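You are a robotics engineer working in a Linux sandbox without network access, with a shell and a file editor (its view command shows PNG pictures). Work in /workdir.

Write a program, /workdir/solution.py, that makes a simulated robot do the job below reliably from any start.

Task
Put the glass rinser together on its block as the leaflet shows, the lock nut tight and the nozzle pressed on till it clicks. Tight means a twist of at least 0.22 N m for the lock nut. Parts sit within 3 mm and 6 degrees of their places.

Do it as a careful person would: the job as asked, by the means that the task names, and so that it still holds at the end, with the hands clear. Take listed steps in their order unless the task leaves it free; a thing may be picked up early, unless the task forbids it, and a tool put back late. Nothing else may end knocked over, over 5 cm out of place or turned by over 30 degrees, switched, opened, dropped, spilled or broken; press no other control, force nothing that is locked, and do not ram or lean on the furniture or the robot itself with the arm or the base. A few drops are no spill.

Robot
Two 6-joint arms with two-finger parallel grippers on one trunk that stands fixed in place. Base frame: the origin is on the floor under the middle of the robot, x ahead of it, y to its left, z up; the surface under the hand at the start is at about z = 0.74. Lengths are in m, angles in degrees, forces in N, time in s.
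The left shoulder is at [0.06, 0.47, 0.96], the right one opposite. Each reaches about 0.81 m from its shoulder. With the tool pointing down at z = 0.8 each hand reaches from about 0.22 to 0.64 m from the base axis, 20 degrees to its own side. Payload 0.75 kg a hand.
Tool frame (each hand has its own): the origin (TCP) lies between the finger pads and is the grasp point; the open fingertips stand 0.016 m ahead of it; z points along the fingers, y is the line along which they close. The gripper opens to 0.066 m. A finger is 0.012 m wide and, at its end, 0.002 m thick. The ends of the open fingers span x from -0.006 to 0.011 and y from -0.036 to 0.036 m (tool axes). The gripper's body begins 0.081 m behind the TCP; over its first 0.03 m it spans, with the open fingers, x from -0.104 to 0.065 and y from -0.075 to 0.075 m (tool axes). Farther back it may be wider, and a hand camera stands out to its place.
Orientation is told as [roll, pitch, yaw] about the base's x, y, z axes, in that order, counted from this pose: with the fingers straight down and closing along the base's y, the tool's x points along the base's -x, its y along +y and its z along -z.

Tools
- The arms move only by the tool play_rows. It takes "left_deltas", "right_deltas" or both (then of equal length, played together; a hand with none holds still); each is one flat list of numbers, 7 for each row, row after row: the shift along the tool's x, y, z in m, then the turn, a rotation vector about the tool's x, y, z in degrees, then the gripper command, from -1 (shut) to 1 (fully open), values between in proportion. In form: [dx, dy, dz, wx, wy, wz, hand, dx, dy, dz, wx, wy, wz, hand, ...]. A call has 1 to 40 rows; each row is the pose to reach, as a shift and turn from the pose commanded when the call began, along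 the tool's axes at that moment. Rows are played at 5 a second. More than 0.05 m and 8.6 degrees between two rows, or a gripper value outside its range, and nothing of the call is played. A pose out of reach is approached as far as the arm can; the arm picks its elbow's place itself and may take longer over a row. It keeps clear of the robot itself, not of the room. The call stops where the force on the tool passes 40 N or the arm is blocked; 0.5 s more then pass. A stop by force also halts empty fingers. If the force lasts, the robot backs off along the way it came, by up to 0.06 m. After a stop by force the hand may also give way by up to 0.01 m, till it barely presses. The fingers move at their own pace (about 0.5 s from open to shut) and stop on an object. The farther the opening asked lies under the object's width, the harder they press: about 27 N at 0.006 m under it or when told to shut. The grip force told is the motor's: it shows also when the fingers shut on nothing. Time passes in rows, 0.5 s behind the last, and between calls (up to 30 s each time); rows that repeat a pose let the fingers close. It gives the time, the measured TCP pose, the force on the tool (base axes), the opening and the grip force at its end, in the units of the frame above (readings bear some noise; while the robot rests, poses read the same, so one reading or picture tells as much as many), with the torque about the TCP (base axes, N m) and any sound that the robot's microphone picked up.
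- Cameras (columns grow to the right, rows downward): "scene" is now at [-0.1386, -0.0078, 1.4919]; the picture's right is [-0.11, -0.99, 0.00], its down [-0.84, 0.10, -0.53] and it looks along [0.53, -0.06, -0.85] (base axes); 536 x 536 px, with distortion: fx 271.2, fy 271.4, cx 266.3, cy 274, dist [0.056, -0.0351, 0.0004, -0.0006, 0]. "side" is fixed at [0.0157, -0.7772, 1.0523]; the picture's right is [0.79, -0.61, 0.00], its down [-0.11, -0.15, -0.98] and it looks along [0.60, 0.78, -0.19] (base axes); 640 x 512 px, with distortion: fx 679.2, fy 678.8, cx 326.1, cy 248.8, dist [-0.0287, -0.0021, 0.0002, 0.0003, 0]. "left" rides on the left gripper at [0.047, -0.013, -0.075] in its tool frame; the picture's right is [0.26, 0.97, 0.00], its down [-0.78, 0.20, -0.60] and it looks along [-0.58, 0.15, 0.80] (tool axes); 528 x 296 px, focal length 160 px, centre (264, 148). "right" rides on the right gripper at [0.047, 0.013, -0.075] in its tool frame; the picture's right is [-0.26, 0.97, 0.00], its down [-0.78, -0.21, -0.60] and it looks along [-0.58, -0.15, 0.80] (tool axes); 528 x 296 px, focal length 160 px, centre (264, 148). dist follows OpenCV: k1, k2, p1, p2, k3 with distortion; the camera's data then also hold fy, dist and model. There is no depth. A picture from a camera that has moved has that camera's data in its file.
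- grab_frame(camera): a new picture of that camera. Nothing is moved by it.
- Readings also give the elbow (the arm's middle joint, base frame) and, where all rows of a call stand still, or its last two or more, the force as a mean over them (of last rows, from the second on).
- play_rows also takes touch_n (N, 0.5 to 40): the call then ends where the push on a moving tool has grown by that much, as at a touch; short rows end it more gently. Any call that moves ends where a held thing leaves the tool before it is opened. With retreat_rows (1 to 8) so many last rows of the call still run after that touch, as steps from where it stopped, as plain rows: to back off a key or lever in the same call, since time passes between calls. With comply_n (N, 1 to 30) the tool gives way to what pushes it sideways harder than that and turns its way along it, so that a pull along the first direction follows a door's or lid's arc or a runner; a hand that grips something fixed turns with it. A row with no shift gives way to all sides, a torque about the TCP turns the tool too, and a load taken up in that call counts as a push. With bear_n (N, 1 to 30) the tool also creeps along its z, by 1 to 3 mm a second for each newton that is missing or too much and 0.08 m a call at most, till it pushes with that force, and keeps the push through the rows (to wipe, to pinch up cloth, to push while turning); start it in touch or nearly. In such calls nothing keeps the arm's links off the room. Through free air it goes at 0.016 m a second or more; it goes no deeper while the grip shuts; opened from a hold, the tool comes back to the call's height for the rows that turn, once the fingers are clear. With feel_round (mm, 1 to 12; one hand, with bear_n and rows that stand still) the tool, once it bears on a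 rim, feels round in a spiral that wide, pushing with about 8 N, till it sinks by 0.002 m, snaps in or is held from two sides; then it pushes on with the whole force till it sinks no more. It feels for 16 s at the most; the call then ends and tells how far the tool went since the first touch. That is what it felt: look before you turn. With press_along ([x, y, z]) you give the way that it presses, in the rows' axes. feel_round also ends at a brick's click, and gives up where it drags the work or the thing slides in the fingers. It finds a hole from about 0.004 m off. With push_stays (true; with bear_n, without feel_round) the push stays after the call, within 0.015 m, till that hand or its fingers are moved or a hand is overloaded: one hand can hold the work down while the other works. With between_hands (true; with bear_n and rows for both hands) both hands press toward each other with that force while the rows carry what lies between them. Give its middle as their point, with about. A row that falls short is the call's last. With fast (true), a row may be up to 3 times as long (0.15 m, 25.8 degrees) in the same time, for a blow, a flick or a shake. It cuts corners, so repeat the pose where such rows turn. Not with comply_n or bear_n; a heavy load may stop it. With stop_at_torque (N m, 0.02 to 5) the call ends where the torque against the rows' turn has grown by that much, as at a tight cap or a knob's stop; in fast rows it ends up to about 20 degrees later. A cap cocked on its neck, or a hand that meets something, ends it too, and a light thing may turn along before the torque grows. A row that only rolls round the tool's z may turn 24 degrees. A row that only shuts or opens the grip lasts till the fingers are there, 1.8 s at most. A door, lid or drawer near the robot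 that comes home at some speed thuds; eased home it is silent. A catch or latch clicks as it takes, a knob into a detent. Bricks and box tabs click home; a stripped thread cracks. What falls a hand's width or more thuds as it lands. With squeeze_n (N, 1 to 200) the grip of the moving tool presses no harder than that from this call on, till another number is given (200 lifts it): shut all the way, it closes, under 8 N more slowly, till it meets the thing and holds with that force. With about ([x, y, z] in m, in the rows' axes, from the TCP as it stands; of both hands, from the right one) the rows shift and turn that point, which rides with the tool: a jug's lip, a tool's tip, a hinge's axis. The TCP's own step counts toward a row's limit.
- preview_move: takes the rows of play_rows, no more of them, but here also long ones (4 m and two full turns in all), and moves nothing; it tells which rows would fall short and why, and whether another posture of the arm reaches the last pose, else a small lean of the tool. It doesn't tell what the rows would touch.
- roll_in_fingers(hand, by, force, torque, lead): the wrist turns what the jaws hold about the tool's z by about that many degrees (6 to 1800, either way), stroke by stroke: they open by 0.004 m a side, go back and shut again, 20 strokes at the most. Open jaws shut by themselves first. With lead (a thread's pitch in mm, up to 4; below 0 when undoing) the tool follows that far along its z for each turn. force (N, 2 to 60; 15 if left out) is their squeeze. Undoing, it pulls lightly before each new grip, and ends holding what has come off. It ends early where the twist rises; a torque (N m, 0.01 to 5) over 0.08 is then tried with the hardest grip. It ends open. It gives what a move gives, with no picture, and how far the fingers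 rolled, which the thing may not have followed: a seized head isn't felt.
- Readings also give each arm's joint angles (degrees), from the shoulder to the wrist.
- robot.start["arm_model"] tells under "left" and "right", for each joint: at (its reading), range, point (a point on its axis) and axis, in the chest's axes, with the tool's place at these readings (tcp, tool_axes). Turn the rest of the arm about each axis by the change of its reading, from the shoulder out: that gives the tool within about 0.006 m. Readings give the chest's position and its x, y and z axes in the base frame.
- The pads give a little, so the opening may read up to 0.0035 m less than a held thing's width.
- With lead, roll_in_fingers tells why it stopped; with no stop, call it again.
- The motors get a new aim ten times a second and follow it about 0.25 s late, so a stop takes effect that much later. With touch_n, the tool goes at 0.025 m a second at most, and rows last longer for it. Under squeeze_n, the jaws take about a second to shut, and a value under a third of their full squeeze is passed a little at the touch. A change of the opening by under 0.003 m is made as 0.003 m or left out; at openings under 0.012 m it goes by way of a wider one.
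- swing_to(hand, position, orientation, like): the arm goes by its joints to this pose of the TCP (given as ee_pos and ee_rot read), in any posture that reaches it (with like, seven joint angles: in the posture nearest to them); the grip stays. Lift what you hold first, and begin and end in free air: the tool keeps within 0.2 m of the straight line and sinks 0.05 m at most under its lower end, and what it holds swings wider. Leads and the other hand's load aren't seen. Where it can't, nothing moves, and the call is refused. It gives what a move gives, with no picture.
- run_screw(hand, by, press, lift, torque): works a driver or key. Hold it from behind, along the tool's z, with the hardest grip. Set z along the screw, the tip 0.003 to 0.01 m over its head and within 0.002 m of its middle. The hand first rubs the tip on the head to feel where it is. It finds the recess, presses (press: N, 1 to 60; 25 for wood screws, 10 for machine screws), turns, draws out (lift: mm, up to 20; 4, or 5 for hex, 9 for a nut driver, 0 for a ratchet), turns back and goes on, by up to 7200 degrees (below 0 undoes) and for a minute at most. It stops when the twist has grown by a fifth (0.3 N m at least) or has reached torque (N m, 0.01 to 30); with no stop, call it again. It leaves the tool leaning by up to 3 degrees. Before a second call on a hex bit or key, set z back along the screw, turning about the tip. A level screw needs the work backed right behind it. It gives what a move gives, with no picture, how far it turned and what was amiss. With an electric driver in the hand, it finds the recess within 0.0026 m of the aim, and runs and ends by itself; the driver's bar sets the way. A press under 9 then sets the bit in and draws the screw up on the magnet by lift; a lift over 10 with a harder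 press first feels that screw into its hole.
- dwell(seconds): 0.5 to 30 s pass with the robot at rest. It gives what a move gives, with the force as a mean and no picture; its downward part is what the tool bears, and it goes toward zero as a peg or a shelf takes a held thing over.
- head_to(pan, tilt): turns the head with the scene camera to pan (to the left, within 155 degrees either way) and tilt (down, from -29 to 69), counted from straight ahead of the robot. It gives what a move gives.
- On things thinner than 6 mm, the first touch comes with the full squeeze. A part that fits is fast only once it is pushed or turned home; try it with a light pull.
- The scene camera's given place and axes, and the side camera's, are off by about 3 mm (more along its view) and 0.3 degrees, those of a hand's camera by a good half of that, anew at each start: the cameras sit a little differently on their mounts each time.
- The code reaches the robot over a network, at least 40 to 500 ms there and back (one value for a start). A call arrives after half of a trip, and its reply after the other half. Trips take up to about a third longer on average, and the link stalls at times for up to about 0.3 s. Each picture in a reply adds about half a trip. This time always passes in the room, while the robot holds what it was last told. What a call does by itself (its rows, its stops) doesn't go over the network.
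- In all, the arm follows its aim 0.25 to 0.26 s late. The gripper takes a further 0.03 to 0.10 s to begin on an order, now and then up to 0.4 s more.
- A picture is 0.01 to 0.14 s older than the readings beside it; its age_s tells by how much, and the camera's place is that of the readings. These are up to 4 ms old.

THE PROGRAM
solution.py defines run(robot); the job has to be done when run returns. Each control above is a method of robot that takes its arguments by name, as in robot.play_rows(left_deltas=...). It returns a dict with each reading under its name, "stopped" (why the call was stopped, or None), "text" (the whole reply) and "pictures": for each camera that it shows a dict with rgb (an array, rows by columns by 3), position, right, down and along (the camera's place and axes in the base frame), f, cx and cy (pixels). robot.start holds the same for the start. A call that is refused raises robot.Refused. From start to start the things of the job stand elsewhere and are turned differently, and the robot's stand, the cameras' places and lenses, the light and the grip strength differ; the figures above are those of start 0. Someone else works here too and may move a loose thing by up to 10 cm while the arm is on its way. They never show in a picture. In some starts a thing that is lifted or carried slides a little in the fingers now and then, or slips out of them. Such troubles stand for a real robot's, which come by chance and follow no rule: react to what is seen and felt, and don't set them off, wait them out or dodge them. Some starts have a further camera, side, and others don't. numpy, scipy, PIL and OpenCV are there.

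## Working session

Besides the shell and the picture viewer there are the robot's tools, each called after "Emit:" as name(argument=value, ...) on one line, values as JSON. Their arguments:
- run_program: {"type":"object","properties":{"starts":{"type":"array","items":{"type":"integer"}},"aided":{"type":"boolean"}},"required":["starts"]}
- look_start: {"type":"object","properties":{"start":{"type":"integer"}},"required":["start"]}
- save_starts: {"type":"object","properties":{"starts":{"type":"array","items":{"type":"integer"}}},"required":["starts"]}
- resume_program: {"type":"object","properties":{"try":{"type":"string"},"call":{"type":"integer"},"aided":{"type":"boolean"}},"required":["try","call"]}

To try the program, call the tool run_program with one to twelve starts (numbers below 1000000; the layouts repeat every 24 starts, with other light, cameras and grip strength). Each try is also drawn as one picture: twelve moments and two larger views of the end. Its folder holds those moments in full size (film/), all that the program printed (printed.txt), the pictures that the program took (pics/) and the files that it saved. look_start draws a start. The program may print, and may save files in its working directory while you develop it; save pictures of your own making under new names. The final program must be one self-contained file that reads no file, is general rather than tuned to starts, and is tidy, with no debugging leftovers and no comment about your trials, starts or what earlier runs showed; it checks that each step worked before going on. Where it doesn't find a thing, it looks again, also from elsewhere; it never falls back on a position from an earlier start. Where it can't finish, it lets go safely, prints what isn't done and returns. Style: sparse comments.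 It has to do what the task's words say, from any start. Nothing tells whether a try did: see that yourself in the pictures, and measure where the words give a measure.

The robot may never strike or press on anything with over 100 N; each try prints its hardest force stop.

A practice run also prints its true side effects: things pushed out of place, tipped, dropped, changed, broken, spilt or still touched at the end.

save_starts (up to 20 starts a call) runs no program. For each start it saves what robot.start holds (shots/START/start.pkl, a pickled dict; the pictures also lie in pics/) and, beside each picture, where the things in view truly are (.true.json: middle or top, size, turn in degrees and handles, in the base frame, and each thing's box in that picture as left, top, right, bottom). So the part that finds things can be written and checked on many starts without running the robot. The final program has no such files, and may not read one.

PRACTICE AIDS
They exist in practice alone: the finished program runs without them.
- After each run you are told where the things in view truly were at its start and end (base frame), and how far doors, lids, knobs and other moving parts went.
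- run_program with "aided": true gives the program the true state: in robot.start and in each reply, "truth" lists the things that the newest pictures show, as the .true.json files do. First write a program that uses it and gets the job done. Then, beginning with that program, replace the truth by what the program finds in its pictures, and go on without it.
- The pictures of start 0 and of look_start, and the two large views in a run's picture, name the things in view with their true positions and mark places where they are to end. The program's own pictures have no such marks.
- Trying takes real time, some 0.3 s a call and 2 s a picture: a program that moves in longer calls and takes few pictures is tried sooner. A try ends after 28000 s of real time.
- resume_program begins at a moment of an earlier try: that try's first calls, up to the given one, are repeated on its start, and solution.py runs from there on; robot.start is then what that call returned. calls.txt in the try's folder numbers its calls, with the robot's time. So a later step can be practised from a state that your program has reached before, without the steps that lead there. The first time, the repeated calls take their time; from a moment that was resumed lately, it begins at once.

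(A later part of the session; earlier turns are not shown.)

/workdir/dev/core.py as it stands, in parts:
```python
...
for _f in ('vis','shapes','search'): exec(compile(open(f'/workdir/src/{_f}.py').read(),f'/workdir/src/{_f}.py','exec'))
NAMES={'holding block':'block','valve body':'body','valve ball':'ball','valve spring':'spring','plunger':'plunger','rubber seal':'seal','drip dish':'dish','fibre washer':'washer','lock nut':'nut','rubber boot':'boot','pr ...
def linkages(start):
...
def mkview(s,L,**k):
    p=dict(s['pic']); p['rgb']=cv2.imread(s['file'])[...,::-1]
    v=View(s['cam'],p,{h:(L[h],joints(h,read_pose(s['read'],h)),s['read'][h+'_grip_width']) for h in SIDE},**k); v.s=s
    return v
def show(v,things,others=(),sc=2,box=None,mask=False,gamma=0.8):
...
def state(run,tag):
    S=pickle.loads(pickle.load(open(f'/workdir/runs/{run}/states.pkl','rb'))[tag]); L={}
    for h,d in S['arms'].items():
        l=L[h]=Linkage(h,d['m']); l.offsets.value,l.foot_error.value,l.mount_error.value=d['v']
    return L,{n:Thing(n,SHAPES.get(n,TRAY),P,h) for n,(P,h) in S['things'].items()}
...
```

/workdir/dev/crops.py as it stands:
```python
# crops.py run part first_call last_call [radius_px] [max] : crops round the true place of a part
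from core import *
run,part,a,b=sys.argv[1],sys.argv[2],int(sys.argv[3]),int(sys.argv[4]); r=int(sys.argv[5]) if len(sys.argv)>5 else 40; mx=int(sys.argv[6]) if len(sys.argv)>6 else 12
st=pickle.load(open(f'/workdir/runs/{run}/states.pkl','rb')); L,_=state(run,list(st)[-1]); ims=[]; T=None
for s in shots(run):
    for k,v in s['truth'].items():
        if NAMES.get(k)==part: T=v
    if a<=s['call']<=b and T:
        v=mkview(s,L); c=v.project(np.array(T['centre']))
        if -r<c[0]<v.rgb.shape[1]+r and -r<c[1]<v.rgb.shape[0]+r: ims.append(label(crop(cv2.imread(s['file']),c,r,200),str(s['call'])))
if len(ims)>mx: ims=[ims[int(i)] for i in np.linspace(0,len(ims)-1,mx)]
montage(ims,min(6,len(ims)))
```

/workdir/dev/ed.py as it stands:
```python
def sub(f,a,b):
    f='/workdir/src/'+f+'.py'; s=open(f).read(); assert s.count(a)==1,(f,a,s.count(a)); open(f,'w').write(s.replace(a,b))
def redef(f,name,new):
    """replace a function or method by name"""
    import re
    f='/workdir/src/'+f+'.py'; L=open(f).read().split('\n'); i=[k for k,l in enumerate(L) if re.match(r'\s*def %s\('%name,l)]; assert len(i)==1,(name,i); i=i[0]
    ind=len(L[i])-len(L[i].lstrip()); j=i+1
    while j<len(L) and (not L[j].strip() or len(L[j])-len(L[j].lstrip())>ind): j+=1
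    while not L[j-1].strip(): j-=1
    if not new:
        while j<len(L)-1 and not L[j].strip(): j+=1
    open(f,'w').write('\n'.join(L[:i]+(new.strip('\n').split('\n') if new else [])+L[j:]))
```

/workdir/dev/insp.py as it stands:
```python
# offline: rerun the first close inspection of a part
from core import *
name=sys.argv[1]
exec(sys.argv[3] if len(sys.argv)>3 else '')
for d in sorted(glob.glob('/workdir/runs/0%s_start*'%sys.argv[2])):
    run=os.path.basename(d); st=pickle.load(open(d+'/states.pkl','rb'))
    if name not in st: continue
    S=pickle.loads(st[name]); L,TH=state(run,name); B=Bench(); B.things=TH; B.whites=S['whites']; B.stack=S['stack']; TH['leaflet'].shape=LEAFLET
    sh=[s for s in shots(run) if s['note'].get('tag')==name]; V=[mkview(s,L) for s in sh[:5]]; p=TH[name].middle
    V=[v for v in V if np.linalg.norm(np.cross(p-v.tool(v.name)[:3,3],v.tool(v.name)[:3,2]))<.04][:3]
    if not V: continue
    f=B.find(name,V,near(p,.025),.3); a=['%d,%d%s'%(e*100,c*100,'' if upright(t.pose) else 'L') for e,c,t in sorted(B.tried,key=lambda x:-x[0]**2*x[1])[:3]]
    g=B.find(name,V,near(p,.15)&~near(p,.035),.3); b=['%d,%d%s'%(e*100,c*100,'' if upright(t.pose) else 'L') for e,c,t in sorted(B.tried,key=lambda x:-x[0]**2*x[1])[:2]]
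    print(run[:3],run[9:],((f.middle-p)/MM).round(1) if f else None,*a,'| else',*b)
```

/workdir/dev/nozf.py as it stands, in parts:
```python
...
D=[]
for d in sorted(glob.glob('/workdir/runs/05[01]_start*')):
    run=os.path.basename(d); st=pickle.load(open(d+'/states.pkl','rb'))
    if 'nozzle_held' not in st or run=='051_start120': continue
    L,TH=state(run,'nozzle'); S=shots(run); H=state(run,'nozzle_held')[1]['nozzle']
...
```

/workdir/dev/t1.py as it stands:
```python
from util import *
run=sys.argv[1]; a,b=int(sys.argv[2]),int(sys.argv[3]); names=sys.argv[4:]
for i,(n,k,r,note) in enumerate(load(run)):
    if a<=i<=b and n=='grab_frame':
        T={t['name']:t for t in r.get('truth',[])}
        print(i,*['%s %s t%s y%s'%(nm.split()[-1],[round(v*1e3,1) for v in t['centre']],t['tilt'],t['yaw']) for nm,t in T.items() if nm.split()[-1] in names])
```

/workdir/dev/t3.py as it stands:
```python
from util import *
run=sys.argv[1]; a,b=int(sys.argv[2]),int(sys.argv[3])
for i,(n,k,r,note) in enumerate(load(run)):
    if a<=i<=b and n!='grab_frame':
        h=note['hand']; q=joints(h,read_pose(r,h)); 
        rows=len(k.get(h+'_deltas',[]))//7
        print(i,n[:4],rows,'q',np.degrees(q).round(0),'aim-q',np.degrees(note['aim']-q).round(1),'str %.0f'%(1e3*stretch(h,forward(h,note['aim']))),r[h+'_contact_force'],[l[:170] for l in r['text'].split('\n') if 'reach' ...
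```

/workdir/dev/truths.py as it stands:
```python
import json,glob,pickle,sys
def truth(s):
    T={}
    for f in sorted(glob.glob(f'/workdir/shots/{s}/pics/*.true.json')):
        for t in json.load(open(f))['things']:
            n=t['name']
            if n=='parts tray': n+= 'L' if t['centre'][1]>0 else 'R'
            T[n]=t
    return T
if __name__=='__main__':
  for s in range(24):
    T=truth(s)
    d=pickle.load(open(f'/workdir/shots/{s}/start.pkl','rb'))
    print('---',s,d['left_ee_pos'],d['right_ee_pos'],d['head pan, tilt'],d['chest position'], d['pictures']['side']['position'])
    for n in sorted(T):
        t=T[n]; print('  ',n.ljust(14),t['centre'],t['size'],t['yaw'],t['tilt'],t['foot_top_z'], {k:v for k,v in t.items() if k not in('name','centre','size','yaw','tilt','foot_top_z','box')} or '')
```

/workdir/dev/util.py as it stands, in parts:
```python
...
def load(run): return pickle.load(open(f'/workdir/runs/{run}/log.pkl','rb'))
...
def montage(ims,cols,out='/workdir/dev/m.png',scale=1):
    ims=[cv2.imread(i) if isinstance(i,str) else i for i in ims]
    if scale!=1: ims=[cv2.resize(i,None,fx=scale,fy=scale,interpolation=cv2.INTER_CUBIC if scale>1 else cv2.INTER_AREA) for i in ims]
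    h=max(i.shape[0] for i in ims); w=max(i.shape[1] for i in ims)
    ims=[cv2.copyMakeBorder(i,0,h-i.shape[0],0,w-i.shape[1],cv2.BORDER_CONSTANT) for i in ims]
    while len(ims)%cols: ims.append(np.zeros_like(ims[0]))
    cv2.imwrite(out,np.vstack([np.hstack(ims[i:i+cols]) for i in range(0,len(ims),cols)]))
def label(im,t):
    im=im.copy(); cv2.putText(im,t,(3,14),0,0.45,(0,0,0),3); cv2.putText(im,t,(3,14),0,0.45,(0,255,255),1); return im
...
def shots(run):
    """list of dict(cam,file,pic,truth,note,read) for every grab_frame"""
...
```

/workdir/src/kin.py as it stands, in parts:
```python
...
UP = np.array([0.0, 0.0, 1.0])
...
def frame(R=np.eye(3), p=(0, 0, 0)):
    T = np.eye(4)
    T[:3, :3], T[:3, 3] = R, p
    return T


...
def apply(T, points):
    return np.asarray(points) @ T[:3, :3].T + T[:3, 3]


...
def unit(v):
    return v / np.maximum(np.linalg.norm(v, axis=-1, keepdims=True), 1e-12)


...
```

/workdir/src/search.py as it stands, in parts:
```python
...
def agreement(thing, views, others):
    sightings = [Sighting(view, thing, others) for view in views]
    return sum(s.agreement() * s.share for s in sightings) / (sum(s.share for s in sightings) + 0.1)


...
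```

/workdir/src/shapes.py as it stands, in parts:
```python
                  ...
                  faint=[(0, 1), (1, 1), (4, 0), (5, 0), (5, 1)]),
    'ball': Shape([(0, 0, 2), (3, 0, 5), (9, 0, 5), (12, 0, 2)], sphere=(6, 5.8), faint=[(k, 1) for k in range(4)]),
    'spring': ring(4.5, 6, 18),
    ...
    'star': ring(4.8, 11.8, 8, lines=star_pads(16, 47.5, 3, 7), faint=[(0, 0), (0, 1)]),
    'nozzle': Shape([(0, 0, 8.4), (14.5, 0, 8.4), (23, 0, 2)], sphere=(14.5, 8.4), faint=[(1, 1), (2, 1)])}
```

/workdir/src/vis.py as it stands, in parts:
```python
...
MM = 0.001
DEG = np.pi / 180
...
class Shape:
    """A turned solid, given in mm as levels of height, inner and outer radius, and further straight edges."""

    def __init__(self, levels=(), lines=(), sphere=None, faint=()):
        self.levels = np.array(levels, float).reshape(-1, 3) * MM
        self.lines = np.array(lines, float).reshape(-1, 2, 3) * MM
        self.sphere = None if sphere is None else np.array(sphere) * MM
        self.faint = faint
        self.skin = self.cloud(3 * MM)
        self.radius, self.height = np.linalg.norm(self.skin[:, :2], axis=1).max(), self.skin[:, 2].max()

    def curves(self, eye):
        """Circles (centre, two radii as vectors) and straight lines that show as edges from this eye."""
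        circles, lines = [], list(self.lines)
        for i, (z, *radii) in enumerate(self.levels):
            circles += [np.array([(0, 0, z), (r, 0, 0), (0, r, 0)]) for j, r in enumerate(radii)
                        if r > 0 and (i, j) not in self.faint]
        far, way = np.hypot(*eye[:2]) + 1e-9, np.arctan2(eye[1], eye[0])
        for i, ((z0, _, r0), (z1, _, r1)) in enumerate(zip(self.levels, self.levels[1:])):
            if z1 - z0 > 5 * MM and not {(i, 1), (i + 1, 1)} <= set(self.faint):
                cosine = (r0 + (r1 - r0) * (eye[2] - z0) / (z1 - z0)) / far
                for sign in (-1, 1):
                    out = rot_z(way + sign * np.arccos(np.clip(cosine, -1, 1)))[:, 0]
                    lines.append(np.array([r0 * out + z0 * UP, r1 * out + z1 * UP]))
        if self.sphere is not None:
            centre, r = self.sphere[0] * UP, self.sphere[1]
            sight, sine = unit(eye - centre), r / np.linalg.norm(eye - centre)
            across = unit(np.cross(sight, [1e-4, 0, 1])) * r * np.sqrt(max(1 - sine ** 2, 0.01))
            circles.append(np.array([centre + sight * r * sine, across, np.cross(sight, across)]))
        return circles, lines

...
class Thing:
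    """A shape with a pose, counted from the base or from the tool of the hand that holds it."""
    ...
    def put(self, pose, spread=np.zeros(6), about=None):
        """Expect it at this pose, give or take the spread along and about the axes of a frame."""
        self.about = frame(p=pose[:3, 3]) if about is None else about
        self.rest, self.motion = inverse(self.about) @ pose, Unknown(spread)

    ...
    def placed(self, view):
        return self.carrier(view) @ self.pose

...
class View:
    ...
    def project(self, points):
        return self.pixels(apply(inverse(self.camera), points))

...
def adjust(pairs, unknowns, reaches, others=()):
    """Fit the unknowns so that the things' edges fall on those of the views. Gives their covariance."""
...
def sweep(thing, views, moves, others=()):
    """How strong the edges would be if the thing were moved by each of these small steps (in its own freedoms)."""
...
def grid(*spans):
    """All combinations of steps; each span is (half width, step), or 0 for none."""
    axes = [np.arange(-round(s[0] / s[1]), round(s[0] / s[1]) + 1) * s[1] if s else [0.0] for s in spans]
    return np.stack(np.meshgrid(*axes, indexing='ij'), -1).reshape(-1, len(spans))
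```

```bash
cd /workdir/src; python3 - <<'E'
exec(open('../dev/ed.py').read())
sub('vis',"sphere=None, faint=()","spheres=(), faint=()")
sub('vis',"self.sphere = None if sphere is None else np.array(sphere) * MM","self.spheres = np.array(spheres, float) * MM")
sub('vis',"""        if self.sphere is not None:
            centre, r = self.sphere[0] * UP, self.sphere[1]
            sight, sine = unit(eye - centre), r / np.linalg.norm(eye - centre)
""","""        for z, r in self.spheres:
            sight, sine = unit(eye - z * UP), r / np.linalg.norm(eye - z * UP)
""")
sub('vis',"[centre + sight * r * sine,","[z * UP + sight * r * sine,")
sub('shapes',"sphere=(6, 5.8)","spheres=[(6, 5.8)]")
sub('shapes',"""    'nozzle': Shape([(0, 0, 8.4), (14.5, 0, 8.4), (23, 0, 2)], sphere=(14.5, 8.4), faint""","""    # The smaller sphere is the bright disc in which the nozzle's dome mirrors the room.
    'nozzle': Shape([(0, 0, 8.4), (14.5, 0, 8.4), (23, 0, 2)], spheres=[(14.5, 8.4), (20.3, 5.9)], faint""")
E
cd ../dev; python3 insp.py nozzle '5[01]'; cat > nozh.py <<'E'
from core import *
PAD=np.array([1,0,12.6])*MM; R=[]
for d in sorted(glob.glob('/workdir/runs/05[01]_start*')):
    run=os.path.basename(d); st=pickle.load(open(d+'/states.pkl','rb'))
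    if 'nozzle_held' not in st: continue
    L,TH=state(run,'nozzle_held'); H=TH['nozzle']; ed=TH['dish'].middle-pickle.loads(st['nozzle_held'])['truth']['dish']['centre']
    for s in [s for s in shots(run) if s['note'].get('tag')=='nozzle_held'][:2]:
        v=mkview(s,L); r=[]
        for sp in ([(14.5,8.4)],[(14.5,8.4),(20.3,5.9)]):
            t=Thing('nozzle',Shape([(0,0,8.4),(14.5,0,8.4),(23,0,2)],spheres=sp,faint=[(1,1),(2,1)]),H.pose,'right'); t.put(H.pose,[.5*MM,.4*MM,MM,DEG,1.5*DEG,0],frame(p=PAD))
            mv=grid((MM,.6*MM),0,(2*MM,MM),0,(3*DEG,2*DEG),0); t.motion.value=mv[sweep(t,[v],mv).argmax()]; adjust([(v,t)],[t.motion],(3,2,1.5,1.2))
            r+=[*((apply(t.placed(v),UP*.012)-s['truth']['spray nozzle']['centre']-ed*[1,1,0])/MM),agreement(t,[v],[])]
        R.append(r)
print(np.mean(R,0).round(2),np.std(R,0).round(2),np.min(R,0).round(2),sep='\n')
E
python3 nozh.py
```

```text
050 102 [-0.1  0.1 -0.1] 64,34 37,23L 32,26L | else
050 103 [-0.  -0.   0.3] 58,38 31,25L 26,25L | else 36,16L 30,18
050 104 [-0.4 -1.1  0. ] 64,38 34,26L 39,15L | else 24,9L 22,10L
050 105 [ 0.  -0.  -0.1] 73,39 37,27L 39,19L | else
050 107 [-0.8  0.7 -0.1] 61,24 38,19L 34,16L | else 29,17L 28,13L
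050 108 [0.2 0.  0.3] 52,35 38,22L 38,22L | else 43,7L 31,8L
050 110 [-0.1  0.  -0.1] 76,25 42,20L 37,17L | else 38,15L 32,17
050 116 [ 0.5 -0.4 -0.2] 57,36 46,20L 42,22L | else 27,5L 27,4L
050 118 [-0.1  0.4 -0.1] 69,35 39,14L 24,26 | else 31,11 25,11
051 109 [-0.7  0.2 -0.2] 62,25 45,16L 41,17L | else 24,8L 25,5L
051 111 [ 0.2 -0.4  0.1] 63,36 43,30 44,26L | else
051 112 [-0.9 -0.9  0.3] 42,38 35,28 33,23L | else
051 113 [0.2 0.4 0.2] 65,28 42,20L 39,20L | else 36,12L 31,12L
051 114 [-0.3 -0.5  0.1] 64,33 44,18L 38,23L | else
051 115 [-0.1 -0.1  0.2] 63,38 41,24L 37,25L | else 31,5L 29,3L
051 120 [ 0.4 -0.7 -0.2] 74,27 42,20L 43,16L | else 39,12L 39,10L
051 121 [ 0.5 -0.5 -0.3] 70,35 44,22L 43,21L | else
051 122 [-0.6  0.3 -0. ] 57,35 30,21L 27,25L | else 19,7L 19,2L
051 123 [-0.2  0.   0.1] 74,34 47,21L 35,23L | else 28,11L 26,10L
051 124 [-0.4 -0.  -0.1] 72,39 42,21L 30,30L | else 32,9L 19,8L
051 125 [ 0.1 -0.5  0.1] 72,38 37,27L 36,24L | else
[0.11 0.11 1.41 0.69 0.1  0.12 1.12 0.59]
[0.53 0.51 0.69 0.08 0.53 0.51 0.64 0.06]
[-1.06 -1.12  0.04  0.5  -1.04 -1.15  0.02  0.47]
```

```bash
cd /workdir; grep -h "out of reach" runs/051_start1{15,23}/dev.txt | cut -c1-420; python3 dev/t3.py 051_start115 556 566 | cut -c1-200; grep -h -B3 -A3 "CAUGHT plunger\|CAUGHT washer" runs/051_start1{14,22,25}/dev.txt | grep "down\|settle" | cut -c1-200; grep -B6 -A3 "  search" runs/051_start115/dev.txt | grep -v stack | cut -c1-160
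```

```text
   ! 559 left hand out of reach, approached as far as the arm can: row 30 (row 30: the arm would meet the robot's body; short by 0.008 m and 0.0 degrees)
   ! 628 left hand out of reach, approached as far as the arm can: row 29 (row 29: the arm would meet the robot's body; short by 0.006 m and 0.0 degrees)
556 play 7 q [61. 54. 34.  1. 92. -0.] aim-q [ 0.3 -2.1 -0.4  0.2 -0.1  0.5] str 594 [5.5, 8.1, 0.7] []
558 play 25 q [  0. -11. 127.   1.  64.   1.] aim-q [-0.5 -0.7 -0.2  0.3  0.3 -0.3] str 321 [3.7, 0.5, -1.2] []
559 play 32 q [-73.  35.  98.  31.  44. -99.] aim-q [ 0.3  1.   0.2  0.9 -1.3 -1.5] str 440 [0.0, -2.0, 2.2] ["left hand out of reach, approached as far as the arm can: row 30 (row 30: the arm would m
560 play 40 q [-54.  51.  67.  22.  50. -69.] aim-q [-2.7 -6.5 11.1  4.4 -5.3 -9. ] str 505 [-1.9, -2.6, -1.5] []
561 play 10 q [-56.  45.  78.  25.  46. -76.] aim-q [-0.3 -0.9  0.2  0.9 -1.4 -1.2] str 505 [3.9, -5.9, -2.1] []
562 play 25 q [-43.  51.  37.  -1.  80.  -4.] aim-q [ 0.4 -0.5  1.  -0.2 -2.1  0.6] str 589 [-8.4, 7.6, -1.9] []
564 play 7 q [-43.  53.  35.  -1.  80.  -4.] aim-q [ 0.4 -1.   1.8 -0.2 -2.5  0.6] str 591 [-8.7, 8.2, -2.2] []
566 play 7 q [-45.  51.  36.  -1.  78.  -4.] aim-q [-0.1 -2.9  2.9 -0.  -2.8  0.2] str 588 [5.8, -5.5, -0.5] []
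    settle [ 0.2 -0.6  7.3] trim [-5.  -1.4 -6. ]
  down 10 short 18.1 [-0.7 -1.6 16.1] [-0.7, 0.0, 20.2] <plunger [341, -2, 853] [826, 881] t2 y75.0> <body [342, -1, 791] [766, 816] t1 y74.0>
    settle [-2.2 -2.6  3.4] trim [-3.9 -0.1 -6. ]
    settle [-4.5 -3.6 -2.3] trim [-2.4  1.4 -4.8]
  down 10 short 11.49 [ 0.3 -4.3 10. ] [-4.6, 2.6, 11.9] <plunger [340, 1, 844] [816, 873] t13 y76.0> <body [343, -1, 792] [765, 819] t4 y74.0>
    settle [ 3.4  5.4 -2.8] trim [ 1.4  4.5 -0.4]
    settle [1.3 5.4 0.4] trim [ 0.7  3.  -0.6]
    settle [0.4 0.1 1.4] trim [-0.6 -0.8 -0.9]
  down 10 short 10.23 [ 2.4 -3.1  9.4] [-0.3, 1.3, 8.9] <plunger [343, 7, 843] [815, 870] t3 y-67.0> <body [341, 10, 791] [766, 817] t2 y70.0>
    settle [-0.3 -0.2 -1.2] trim [-0.5 -0.7 -0.3]
    settle [-1.3  1.8 -2.1] trim [ 0.2 -1.8 -0.3]
  down 5 short 3.352 [-0.3 -1.7  3.3] [2.2, -0.6, 6.3] <washer [343, 7, 815] [812, 818] t4 y-60.0> <body [343, 9, 791] [766, 816] t0 y89.0>
    settle [-1.3 -3.2 -4.5] trim [ 0.8 -0.3  1.2]
    settle [ 2.1 -2.5  2.1] trim [-0.2  1.   0.1]
  found spring at [497 413 749] err [-0.7 -2.3 -0. ] tilt 0/0 69,79 58,60L 58,60L
STATE bring_the_block_within_reach 34 t 71.4
  found block at [512  45 760] err [-0.5 -2.2  0.4] tilt 0/0 yawerr 0 82,74
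  spread 22 0 [-1.   2.7 -3.5]
  drawn 22 0 [0.1 0.5 1.1]
  NOT found block <block [590, 58, 760] [740, 780] t0 y-92.0>
  search [300. 100. 740.]
  found block at [590  58 760] err [ 2.4 -2.5 -2.4] tilt 0/0 yawerr 29 89,50 28,26 22,21
  found block at [590  58 760] err [-0.7 -1.4  0.2] tilt 0/0 yawerr 0 87,74
  spread 9.9 0 [-0.4  0.5 -0.4]
```

```bash
cd /workdir; awk '/STATE plunger /{f=1} /STATE seal/{f=0} f' runs/051_start114/dev.txt | cut -c1-170 | head -42; python3 dev/t3.py 051_start114 148 166 | cut -c1-120
```

```text
STATE plunger 167 t 411.3
  found plunger at [516 295 767] err [-0.3  2.1  0.3] tilt 0/0 66,57 38,46 34,44
  hold cost 0.1926 clear, slant, lean, q5, opening, pad 29.73 0 0 -0.7785 21 [ 0. -0. 45.]
  over plunger 0.7071 at [516 295 767] err [-0.1  2.1  0.3] tilt 0/0
    settle [ 0.3 -0.7  0.8] trim [ 0.9  0.3 -0.1]
  at plunger 0.7554 at [516 295 767] err [-0.1  2.   0.3] tilt 0/0
  grip 7.8 23.5
  in hand [ 1.   0.1  0.  -0.2 -0.5  0. ] 0.6697 at [517 295 793] err [-0.5  1.7  1.1] tilt 1/1
STATE plunger_held 180 t 444.4
  in hand [-0.1 -0.1  0.5 -0.1  0.8 -0. ] 0.6856 at [341  -2 856] err [0.5 1.9 0.2] tilt 1/0
  in hand [-0.1 -0.   0.2  0.1  0.1  0. ] 0.6236 at [342  -2 856] err [0.4 1.6 0.5] tilt 1/1
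    settle [ 4.3 -0.1  9.9] trim [-0.6  0.4 -1.6]
    settle [5.8 1.2 9.1] trim [-2.1 -0.2 -3.1]
    settle [3.2 1.1 8.6] trim [-3.6 -0.8 -4.6]
    settle [2.4 0.7 8.3] trim [-4.8 -1.2 -6. ]
    settle [1.9 0.8 8.2] trim [-5.7 -1.6 -6. ]
    settle [-0.9  0.4  7.6] trim [-5.2 -1.8 -6. ]
    settle [-0.6 -0.1  7.4] trim [-4.9 -1.7 -6. ]
    settle [ 0.2 -0.6  7.3] trim [-5.  -1.4 -6. ]
  in hand [-0.3 -0.4 -1.6 -0.3  7.7 -0. ] 0.676 at [341  -2 853] err [-0.9  2.8 -2. ] tilt 5/2
  down 10 short 18.1 [-0.7 -1.6 16.1] [-0.7, 0.0, 20.2] <plunger [341, -2, 853] [826, 881] t2 y75.0> <body [342, -1, 791] [766, 816] t1 y74.0>
CAUGHT plunger
  in hand [-1.  -0.  -2.   0.2  1.2  0. ] 0.6914 at [339   2 858] err [ 0.7  1.3 -1.9] tilt 0/1
    settle [-2.2 -2.6  3.4] trim [-3.9 -0.1 -6. ]
    settle [-4.5 -3.6 -2.3] trim [-2.4  1.4 -4.8]
    settle [-3.5 -2.6 -1.9] trim [-0.9  2.7 -3.9]
    settle [-2.1 -3.7 -1.8] trim [ 0.1  4.2 -3. ]
    settle [-2.3 -2.9 -1.9] trim [ 1.3  5.6 -2. ]
    settle [-0.7 -1.2  1.1] trim [ 1.7  6.  -2.6]
    settle [-1.7 -1.2 -1.6] trim [ 2.5  6.  -1.8]
    settle [-0.7 -1.1 -0. ] trim [ 2.9  6.  -1.8]
  in hand [-0.1 -0.1 -0.9  0.3  7.6 -0. ] 0.343 at [340   1 844] err [ 0.4  0.  -1.9] tilt 6/13
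  in hand [-1.7 -0.3 -2.2  0.4 14.8 -0. ] 0.749 at [340   1 844] err [ 0.1  0.4 -0.2] tilt 13/13
  down 10 short 11.49 [ 0.3 -4.3 10. ] [-4.6, 2.6, 11.9] <plunger [340, 1, 844] [816, 873] t13 y76.0> <body [343, -1, 792] [765, 819] t4 y74.0>
CAUGHT plunger
  in hand [-0.1  0.3  0.2  0.5 -0.5 -0. ] 0.7203 at [349   6 852] err [ 0.1  1.  -0.5] tilt 13/13
    settle [ 3.4  5.4 -2.8] trim [ 1.4  4.5 -0.4]
    settle [1.3 5.4 0.4] trim [ 0.7  3.  -0.6]
    settle [0.3 3.2 0.4] trim [ 0.6  1.5 -0.8]
    settle [0.2 1.6 0.1] trim [ 0.4  0.7 -0.8]
    settle [1.  1.1 0.7] trim [-0.1  0.2 -1.2]
    settle [0.8 0.8 0.7] trim [-0.5 -0.2 -1.5]
148 play 2 q [-30.  30. 107.  -4.  42.  87.] aim-q [-0.3 -0.3 -0.1 -0.  -0.5 -0. ] str 406 [-2.6, 1.6, 10.4] []
149 play 5 q [-29.  27. 107.  -3.  45.  87.] aim-q [ 0.2 -1.7 -0.8  0.   0.1  0. ] str 410 [-0.3, 1.4, -3.3] []
151 play 26 q [-58.  43.  62.  -4.  72.  -1.] aim-q [-0.3 -0.6 -0.3 -0.1 -0.1  0.1] str 548 [0.7, -1.5, 0.4] []
153 play 3 q [-58.  42.  63.  -5.  71.  -1.] aim-q [ 0.2 -1.7 -0.7 -0.1  0.1  0.2] str 546 [1.2, -2.6, -1.5] []
155 play 5 q [-58.  43.  64.  -5.  70.  -1.] aim-q [-0.3 -0.7 -0.3 -0.1 -0.4  0.2] str 544 [-1.9, 3.7, 0.7] []
156 play 5 q [-58.  43.  63.  -5.  70.  -0.] aim-q [-0.2 -0.3 -0.3  0.  -0.   0.1] str 545 [0.8, -2.3, 0.8] []
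157 play 5 q [-58.  43.  63.  -5.  70.  -1.] aim-q [-0.1 -0.5 -0.2 -0.1  0.   0.2] str 545 [1.0, -1.7, 1.5] []
158 play 5 q [-58.  43.  64.  -5.  70.  -0.] aim-q [-0.3 -0.7 -0.3 -0.1 -0.   0.2] str 544 [-3.0, 2.3, 1.1] []
159 play 5 q [-58.  43.  64.  -5.  70.  -0.] aim-q [-0.4 -0.4 -0.5 -0.1  0.1  0.1] str 545 [-2.0, 1.6, 0.8] []
160 play 5 q [-58.  43.  64.  -5.  70.  -0.] aim-q [-0.3 -0.3 -0.7  0.   0.2 -0.2] str 545 [-0.6, 2.1, 0.7] []
161 play 4 q [-58.  44.  64.  -5.  69.  -0.] aim-q [-0.3 -0.5 -0.4  0.  -0.3 -0.2] str 544 [-1.1, 2.4, 0.5] []
162 play 2 q [-58.  44.  64.  -5.  69.  -0.] aim-q [-0.2 -0.5 -0.5  0.   0.  -0.1] str 544 [1.5, -0.4, 1.7] []
163 play 4 q [-58.  42.  63.  -5.  71.  -0.] aim-q [-0.3 -1.8 -1.7  0.1  0.6 -0.5] str 549 [-1.0, 0.2, -2.9] []
164 play 11 q [-58.  54.  38.  -3.  86.  -3.] aim-q [-0.2 -0.1 -2.  -0.   0.7 -0.2] str 591 [-6.2, 9.7, -0.5] []
166 play 10 q [-58.  44.  58.  -3.  76.  -2.] aim-q [-0.2 -1.9 -0.6  0.1  0.1  0.1] str 557 [4.1, -6.0, -0.9] []
```

```bash
cd /workdir; awk '/STATE spring /{f=1} /STATE plunger /{f=0} f' runs/051_start114/dev.txt | cut -c1-170 | grep -v "settle" | head -42; python3 dev/t1.py 051_start114 150 200 spring ball | cut -c1-150; python3 dev/crops.py 051_start114 body 163 167 40 4
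```

```text
STATE spring 135 t 342
  found spring at [412 263 753] err [-0.1  2.1 -0.1] tilt 0/0 65,69 53,39 45,43L
  hold cost 4.822 clear, slant, lean, q5, opening, pad 3.819 0 0 89.64 24 [-0. -0. 12.]
  over spring 0.5091 at [412 263 753] err [-0.2  1.6 -0.1] tilt 0/0
  at spring 0.4545 at [412 263 753] err [-0.7  1.2 -0.1] tilt 0/0
  grip 11.8 5.5
  in hand [ 3.2  0.1  0.8 -0.3 -0.8  0. ] 0.4457 at [414 266 778] err [-0.6  1.8 -0.9] tilt 1/1
  in hand [ 0.5  0.6  6.7 -0.9  1.7 -0. ] 0.7536 at [414 266 778] err [-1.4 -0.7 -6.8] tilt 2/1
STATE spring_held 150 t 382.9
  in hand [ 0.2  0.2 -0.3 -0.4  0.7 -0. ] 0.5373 at [339   4 842] err [ 2.5 -0.9 -6. ] tilt 1/2
  in hand [ 0.2  0.2 -0.3 -0.5  0.8 -0. ] 0.5075 at [339   4 842] err [ 2.5 -0.6 -5.8] tilt 0/2
  bore 0.04389 before 0.7941
  widest 0.7386 [ 0.1  0.1 -0. ]
  stack block 0.7386 at [341   0 760] err [ 0.5  1.6 -0. ] tilt 0/0 yawerr -4
  stack body 0.8172 at [341   0 791] err [ 0.6  1.4 -0. ] tilt 0/0 yawerr -5
150 spring [414.0, 266.0, 778.0] t1 y166.0
152 spring [339.0, 4.0, 842.0] t2 y-135.0
154 spring [339.0, 4.0, 842.0] t2 y-135.0
165 ball [341.0, 0.0, 776.0] t10 y-96.0 spring [344.0, -2.0, 819.0] t48 y-134.0
167 spring [344.0, -2.0, 819.0] t48 y-134.0
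169 spring [344.0, -2.0, 819.0] t48 y-134.0
171 spring [344.0, -2.0, 819.0] t48 y-134.0
173 spring [344.0, -2.0, 819.0] t48 y-134.0
175 spring [344.0, -2.0, 819.0] t48 y-134.0
177 spring [344.0, -2.0, 819.0] t48 y-134.0
180 spring [344.0, -2.0, 819.0] t48 y-134.0
182 spring [344.0, -2.0, 819.0] t49 y-134.0
184 spring [344.0, -2.0, 819.0] t51 y-133.0
196 spring [344.0, -2.0, 820.0] t76 y-126.0
198 spring [343.0, -2.0, 820.0] t70 y-127.0
```

View /workdir/dev/m.png

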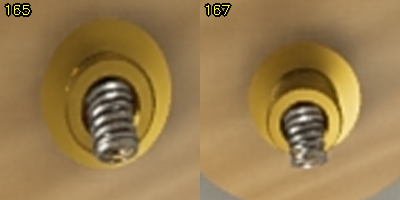

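```bash
cd /workdir/dev; python3 t1.py 051_start114 200 260 spring | head -4; cat > sprv.py <<'E'
from core import *
ims=[]
for run in ('051_start114','051_start113','051_start122'):
    L,TH=state(run,'spring_held'); t=TH['spring']; S=shots(run); k=[i for i,s in enumerate(S) if s['note'].get('tag')=='spring_held'][0]
    for s in S[k-1:k+1]:
        v=mkview(s,L); c=v.project(t.placed(v)[:3,3]+[0,0,.009])
        ims+=[label(show(v,[],sc=5,box=(c,25)),run[9:]),show(v,[t],sc=5,box=(c,25))]
montage(ims,6)
E
python3 sprv.py; cd ..; for f in runs/0{40,45,50,51}_start*/dev.txt; do awk -v f=$f '/^STATE/{tag=$2} /in hand/{if(p){print substr(f,6,12),tag,"|",p,"|",$0}; p=$0; next} {p=""}' $f; done | sed 's/  */ /g; s/in hand//g; s/\[ /[/g' | awk -F'|' '{split($2,a," at "); split($3,b," at "); split(a[2],c," err"); split(b[2],d," err"); n=split(a[1],e," "); m=split(b[1],g," "); if (c[1]==d[1] && e[n]<0.5 && g[m]>e[n]+0.1) print $1,e[n],c[2],"->",b[1],d[2]}' | cut -c1-190
```

```text
210 spring [344.0, -3.0, 812.0] t14 y-141.0
212 spring [341.0, 0.0, 791.0] t5 y-162.0
223 spring [341.0, 0.0, 791.0] t5 y-166.0
227 spring [341.0, 0.0, 791.0] t3 y-169.0
040_start87/ seal_held  0.1953  [3.7 -2.3 -0.7] tilt 2/25  ->   [2.5 -0.2 -1.5 1.5 21.4 -0. ] 0.3131  [2.6 -0.7 0.1] tilt 21/25
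040_start88/ spring  0.4748  [0.2 3.9 -0.6] tilt 0/1  ->   [0.1 0.2 4.9 0.2 -16.8 0. ] 0.6024  [-0.5 4.4 -4.6] tilt 17/1
040_start88/ spring_held  0.4598  [0.9 2.7 -1.6] tilt 1/1  ->   [0.8 -0.2 2.3 0. -8.8 0. ] 0.5978  [0.8 3. -2.4] tilt 7/1
040_start88/ dish  0.317  [1.7 4.8 -1.3] tilt 4/4  ->   [-2.4 -1. 6.2 2.1 0.9 0. ] 0.4391  [2.2 4.6 -3.3] tilt 2/4
040_start90/ spring_held  0.419  [-3.6 3.5 1.7] tilt 1/3  ->   [-0.3 -0.2 -0.5 0.4 -5.3 -0. ] 0.5435  [-3.8 3.2 2. ] tilt 1/3
040_start91/ spring_held  0.4887  [-1.3 1.2 -0.2] tilt 1/0  ->   [0.4 -0.1 0.2 0.3 -12.2 0. ] 0.6509  [-0.8 1.6 0.6] tilt 12/0
040_start91/ seal_held  0.3499  [1.1 1.7 -3.1] tilt 4/23  ->   [3. -0.2 -1.2 -0.4 17.6 0. ] 0.4967  [-0.6 3.2 -1. ] tilt 19/23
040_start91/ seal_held+  0.4607  [0.1 1.6 -1.7] tilt 2/7  ->   [-0.2 0.1 -0.2 2.1 14.3 -0. ] 0.7419  [0.7 1.7 -0.5] tilt 7/7
040_start91/ seal_held+  0.3595  [1.2 1.2 -1.3] tilt 4/24  ->   [1.5 -0.6 0.5 -0.3 19.1 0. ] 0.5448  [-0.6 1.8 -1.8] tilt 18/24
040_start91/ seal_held+  0.422  [-0.1 1.9 2.3] tilt 10/23  ->   [1.7 0.1 4.8 -1.5 20.4 0. ] 0.6943  [0.1 2.1 -0.6] tilt 23/23
040_start92/ body_held  0.3105  [5.6 -2.1 0.9] tilt 15/2 yawerr -4  ->   [1.1 0.1 -1.2 -0.3 13.3 0. ] 0.6372  [2.1 1.1 0.8] tilt 2/2 yawerr -4
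040_start93/ dish_held  0.3392  [-1.9 5.9 0.5] tilt 2/1  ->   [1.3 0.2 13.6 -6.1 -2.5 -0. ] 0.4702  [-2.5 5.8 -6.9] tilt 4/1
040_start93/ dish_held  0.352  [-2. 6.4 1. ] tilt 1/1  ->   [1.3 0.4 13.6 -5.9 -3.8 -0. ] 0.4756  [-2.9 6.6 -6.4] tilt 6/1
040_start93/ dish_held  0.3549  [-1.7 6. 0.1] tilt 1/2  ->   [1.6 0.3 12.8 -7. -2.8 -0. ] 0.4585  [-2.6 6.3 -6.7] tilt 7/2
040_start93/ dish_held  0.3856  [-2.4 4. 0.5] tilt 3/3  ->   [1.8 0.5 13.4 -5.9 -4.3 -0. ] 0.4954  [-2.9 5.6 -6.3] tilt 5/3
040_start93/ dish_held+  0.3608  [-3.1 5.8 1.2] tilt 2/3  ->   [1.5 0.3 12.5 -6.8 -3.2 -0. ] 0.4819  [-3.9 5.9 -5.6] tilt 8/3
040_start93/ dish_held+  0.3312  [-2.5 6.4 0.4] tilt 1/1  ->   [1.3 0.5 13.9 -6. -4.2 -0. ] 0.4988  [-3.6 6.3 -7.1] tilt 6/1
040_start93/ dish_held+  0.3646  [-2.1 6.8 0.7] tilt 1/0  ->   [1.5 0.5 12.5 -5.4 -5. -0. ] 0.4986  [-3.2 6.5 -6.6] tilt 5/0
045_start100 seal_held  0.3712  [-0.6 -2.9 -1.4] tilt 18/31  ->   [-2.7 0.2 -1.9 -3.9 -14.6 -0. ] 0.5426  [0.7 -3.9 1.3] tilt 4/31
045_start100 seal_held  0.2235  [-2.5 0. -10. ] tilt 5/19  ->   [-4.1 0. -9.1 -0.2 -13.1 -0. ] 0.7731  [-0. -2.4 0.9] tilt 20/19
045_start101 nozzle_held+  0.3587  [-1.7 0.7 -5.8] tilt 1/12  ->   [-0.7 0.1 -4.8 0.2 -8. -0. ] 0.7512  [-1.6 1.1 -0.8] tilt 9/12
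045_start87/ spring_held  0.3354  [2.9 -2.1 1.6] tilt 2/1  ->   [-0. 0.1 0.6 -0.1 -10.8 -0. ] 0.5585  [3.2 -2. 1. ] tilt 12/1
045_start92/ ball_held  0.4348  [3.2 -3.3 -6.5] tilt 0/2  ->   [0.3 0.2 -1.3 0. -0. -0. ] 0.5435  [3.1 -2.9 -5.7] tilt 0/2
045_start92/ spring_held  0.4734  [1. 0.8 -0.4] tilt 1/1  ->   [1.2 -0.2 -2.8 -0.6 -3. -0. ] 0.6407  [0.5 1.7 2.8] tilt 3/1
045_start92/ spring_held  0.4294  [1.1 -0.2 1.1] tilt 1/2  ->   [-0.6 0.1 0.8 -0.2 -18.7 -0. ] 0.5337  [1.7 -1.5 0.3] tilt 18/2
045_start92/ dish_held  0.3805  [1.4 -0. 6.9] tilt 7/5  ->   [-0.2 -0.4 11.5 3.8 -4.6 -0. ] 0.5382  [1.3 1.1 1.3] tilt 6/5
045_start92/ dish_held  0.4403  [0.7 -2.1 7.5] tilt 3/3  ->   [0.5 -0.9 10. 5. -2. -0. ] 0.692  [1.2 0.1 2.1] tilt 3/3
045_start92/ washer_held  0.445  [0.7 0.9 0.1] tilt 1/8  ->   [0.5 0.3 1.3 -0.5 16.1 0. ] 0.6461  [0.8 0.9 -0.1] tilt 8/8
045_start93/ spring_held  0.4494  [-3. 2.3 -0. ] tilt 1/2  ->   [0.1 -0.3 3.8 0.1 24.9 -0. ] 0.6021  [-4.1 2.9 -2.2] tilt 25/2
045_start93/ seal_held  0.3933  [-2.4 1.8 0.1] tilt 10/20  ->   [0. 0.2 0.9 -1.8 19.3 0. ] 0.6496  [-1.9 1.9 0.2] tilt 20/20
045_start93/ seal_held  0.2774  [-0.9 0.2 0.4] tilt 1/23  ->   [-0.6 0.2 -1. -3. 22.7 0. ] 0.6116  [-0.4 0.3 -0.9] tilt 22/23
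045_start93/ seal_held+  0.3806  [-1.9 0.8 -2.3] tilt 1/20  ->   [-0.2 0. -1.9 1.9 -26. 0. ] 0.7788  [-2. 1.3 1.8] tilt 19/20
045_start95/ spring_held  0.4611  [3.3 0.8 0.2] tilt 1/1  ->   [0.2 0.2 5. -0.1 10. -0. ] 0.625  [3.4 1.1 -3.6] tilt 11/1
045_start95/ spring_held  0.2235  [3.4 1. 1.2] tilt 1/0  ->   [-0. -0.2 1.7 0.3 -8.9 0. ] 0.3968  [3.9 0.6 0.7] tilt 9/0
045_start95/ washer_held  0.4684  [2.2 1.6 3.1] tilt 3/4  ->   [0.6 -0.3 4.7 1. 3.2 -0. ] 0.5768  [2.3 1.6 1.3] tilt 3/4
045_start95/ washer_held  0.4287  [2.9 1.8 2.9] tilt 4/6  ->   [0. 0.2 6.7 -0.5 2.1 0. ] 0.5349  [3.5 1.3 -0.6] tilt 5/6
045_start95/ boot_held  0.4253  [4.4 0.7 -1.1] tilt 1/5  ->   [-0.8 0.4 1.8 1. 0.5 -0. ] 0.5409  [4.8 0.2 -2.3] tilt 2/5
045_start96/ boot_held  0.3856  [1.5 -4.5 -1. ] tilt 2/4  ->   [-0.8 -0.1 1.9 0.6 0.5 -0. ] 0.5556  [1.7 -5.3 -2.5] tilt 1/4
045_start96/ boot_held  0.4377  [1.4 -5. -0.2] tilt 1/6  ->   [-0.3 0.1 1.3 0.6 2. -0. ] 0.5718  [1.9 -5.5 -1.2] tilt 4/6
050_start102 spring_held  0.4762  [0.1 1.5 -1.7] tilt 1/2  ->   [0.8 -0.1 2.1 -0.3 -10. -0. ] 0.7325  [-0.3 1.4 -1. ] tilt 10/2
050_start104 spring  0.4218  [2.5 -2. -1.3] tilt 1/0  ->   [1. -0.3 -0.2 0.2 -6.4 0. ] 0.6434  [2.6 -2. 0.3] tilt 7/0
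050_start104 plunger_held  0.3887  [2.1 -1.6 0.3] tilt 1/1  ->   [-0.3 -0.2 3. 1. 7.4 -0. ] 0.5863  [1.3 -0.6 -1.7] tilt 8/1
050_start105 spring_held  0.4571  [-3.4 0.1 -1.7] tilt 1/1  ->   [0.2 -0. 0.9 0.2 -12.1 0. ] 0.6983  [-2.9 -0.8 0.2] tilt 12/1
050_start105 seal_held  0.229  [-3.3 -0.3 -5.2] tilt 7/35  ->   [-0.3 -0.5 0.3 -0. -14.6 0. ] 0.3778  [-3.2 -0.3 -5.6] tilt 16/35
050_start105 seal_held  0.1237  [-2.6 -1. -6.6] tilt 1/36  ->   [-1.7 0.1 -8.2 -0.1 25.1 0. ] 0.259  [-0.9 -3.3 0.3] tilt 24/36
050_start105 washer_held  0.4375  [-2.1 -1.6 1.7] tilt 2/8  ->   [-0. 0.2 3.6 -0.5 10.8 0. ] 0.5913  [-1.7 -1.6 -1.5] tilt 7/8
050_start106 spring  0.4202  [-2. -1. -0.2] tilt 1/1  ->   [0.1 -0.4 6.5 -0. -24.5 -0. ] 0.5455  [-0.9 -1.3 -7.1] tilt 24/1
050_start107 boot_held  0.4502  [0.7 -1.1 0.4] tilt 3/5  ->   [0.7 -0.7 -1.1 1.4 2.4 -0. ] 0.698  [-0.1 -0.7 1.4] tilt 5/5
050_start108 nozzle_held  0.4975  [0.9 -1.1 0.2] tilt 0/1  ->   [0. 0. -1.5 -0.2 3.9 0. ] 0.6542  [0.8 -1. 1.4] tilt 4/1
050_start108 nozzle_held  0.4975  [0.9 -0.9 0.5] tilt 0/1  ->   [0.2 0. -1.7 -0.3 3.6 0. ] 0.6863  [0.8 -0.9 1.9] tilt 4/1
050_start116 ball_held  0.4918  [4.4 -1.7 -2.6] tilt 0/1  ->   [0.7 -0. -1.5 -0. -0. -0. ] 0.6557  [3.9 -1.1 -1.4] tilt 0/1
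050_start118 plunger_held  0.4811  [4.4 0.8 1.2] tilt 0/1  ->   [-0.4 -0.1 2.3 0.1 6.1 0. ] 0.5861  [3.5 1.8 -1. ] tilt 6/1
051_start113 spring  0.4113  [-0.1 4.1 -1.8] tilt 0/0  ->   [-0.2 -0.2 -0.8 -0.3 -14.1 -0. ] 0.6233  [0.1 5.3 -0.4] tilt 14/0
051_start114 spring  0.4457  [-0.6 1.8 -0.9] tilt 1/1  ->   [0.5 0.6 6.7 -0.9 1.7 -0. ] 0.7536  [-1.4 -0.7 -6.8] tilt 2/1
051_start114 plunger_held  0.343  [0.4 0. -1.9] tilt 6/13  ->   [-1.7 -0.3 -2.2 0.4 14.8 -0. ] 0.749  [0.1 0.4 -0.2] tilt 13/13
051_start120 spring_held  0.4775  [-0.9 -1.7 -0.4] tilt 2/3  ->   [0.1 0.3 1.9 0.1 -4.2 -0. ] 0.788  [-0.3 -1.5 -1.6] tilt 4/3
051_start122 nozzle_held  0.4292  [1.7 -0.8 -0.9] tilt 0/4  ->   [-0.1 0.4 2. 0. 0.6 -0. ] 0.535  [1.5 -0.5 -2.7] tilt 1/4
051_start123 nozzle_held+  0.4889  [-1.9 0.7 0.6] tilt 2/2  ->   [0.5 0.1 7.9 -0.1 10.9 -0. ] 0.6061  [-2. 0.7 -8.8] tilt 9/2
051_start124 nozzle_held  0.4911  [1.1 -1.7 1.7] tilt 2/1  ->   [0.4 0.1 -0.2 -0.5 5.5 0. ] 0.6696  [1.1 -1.5 1.2] tilt 6/1
```

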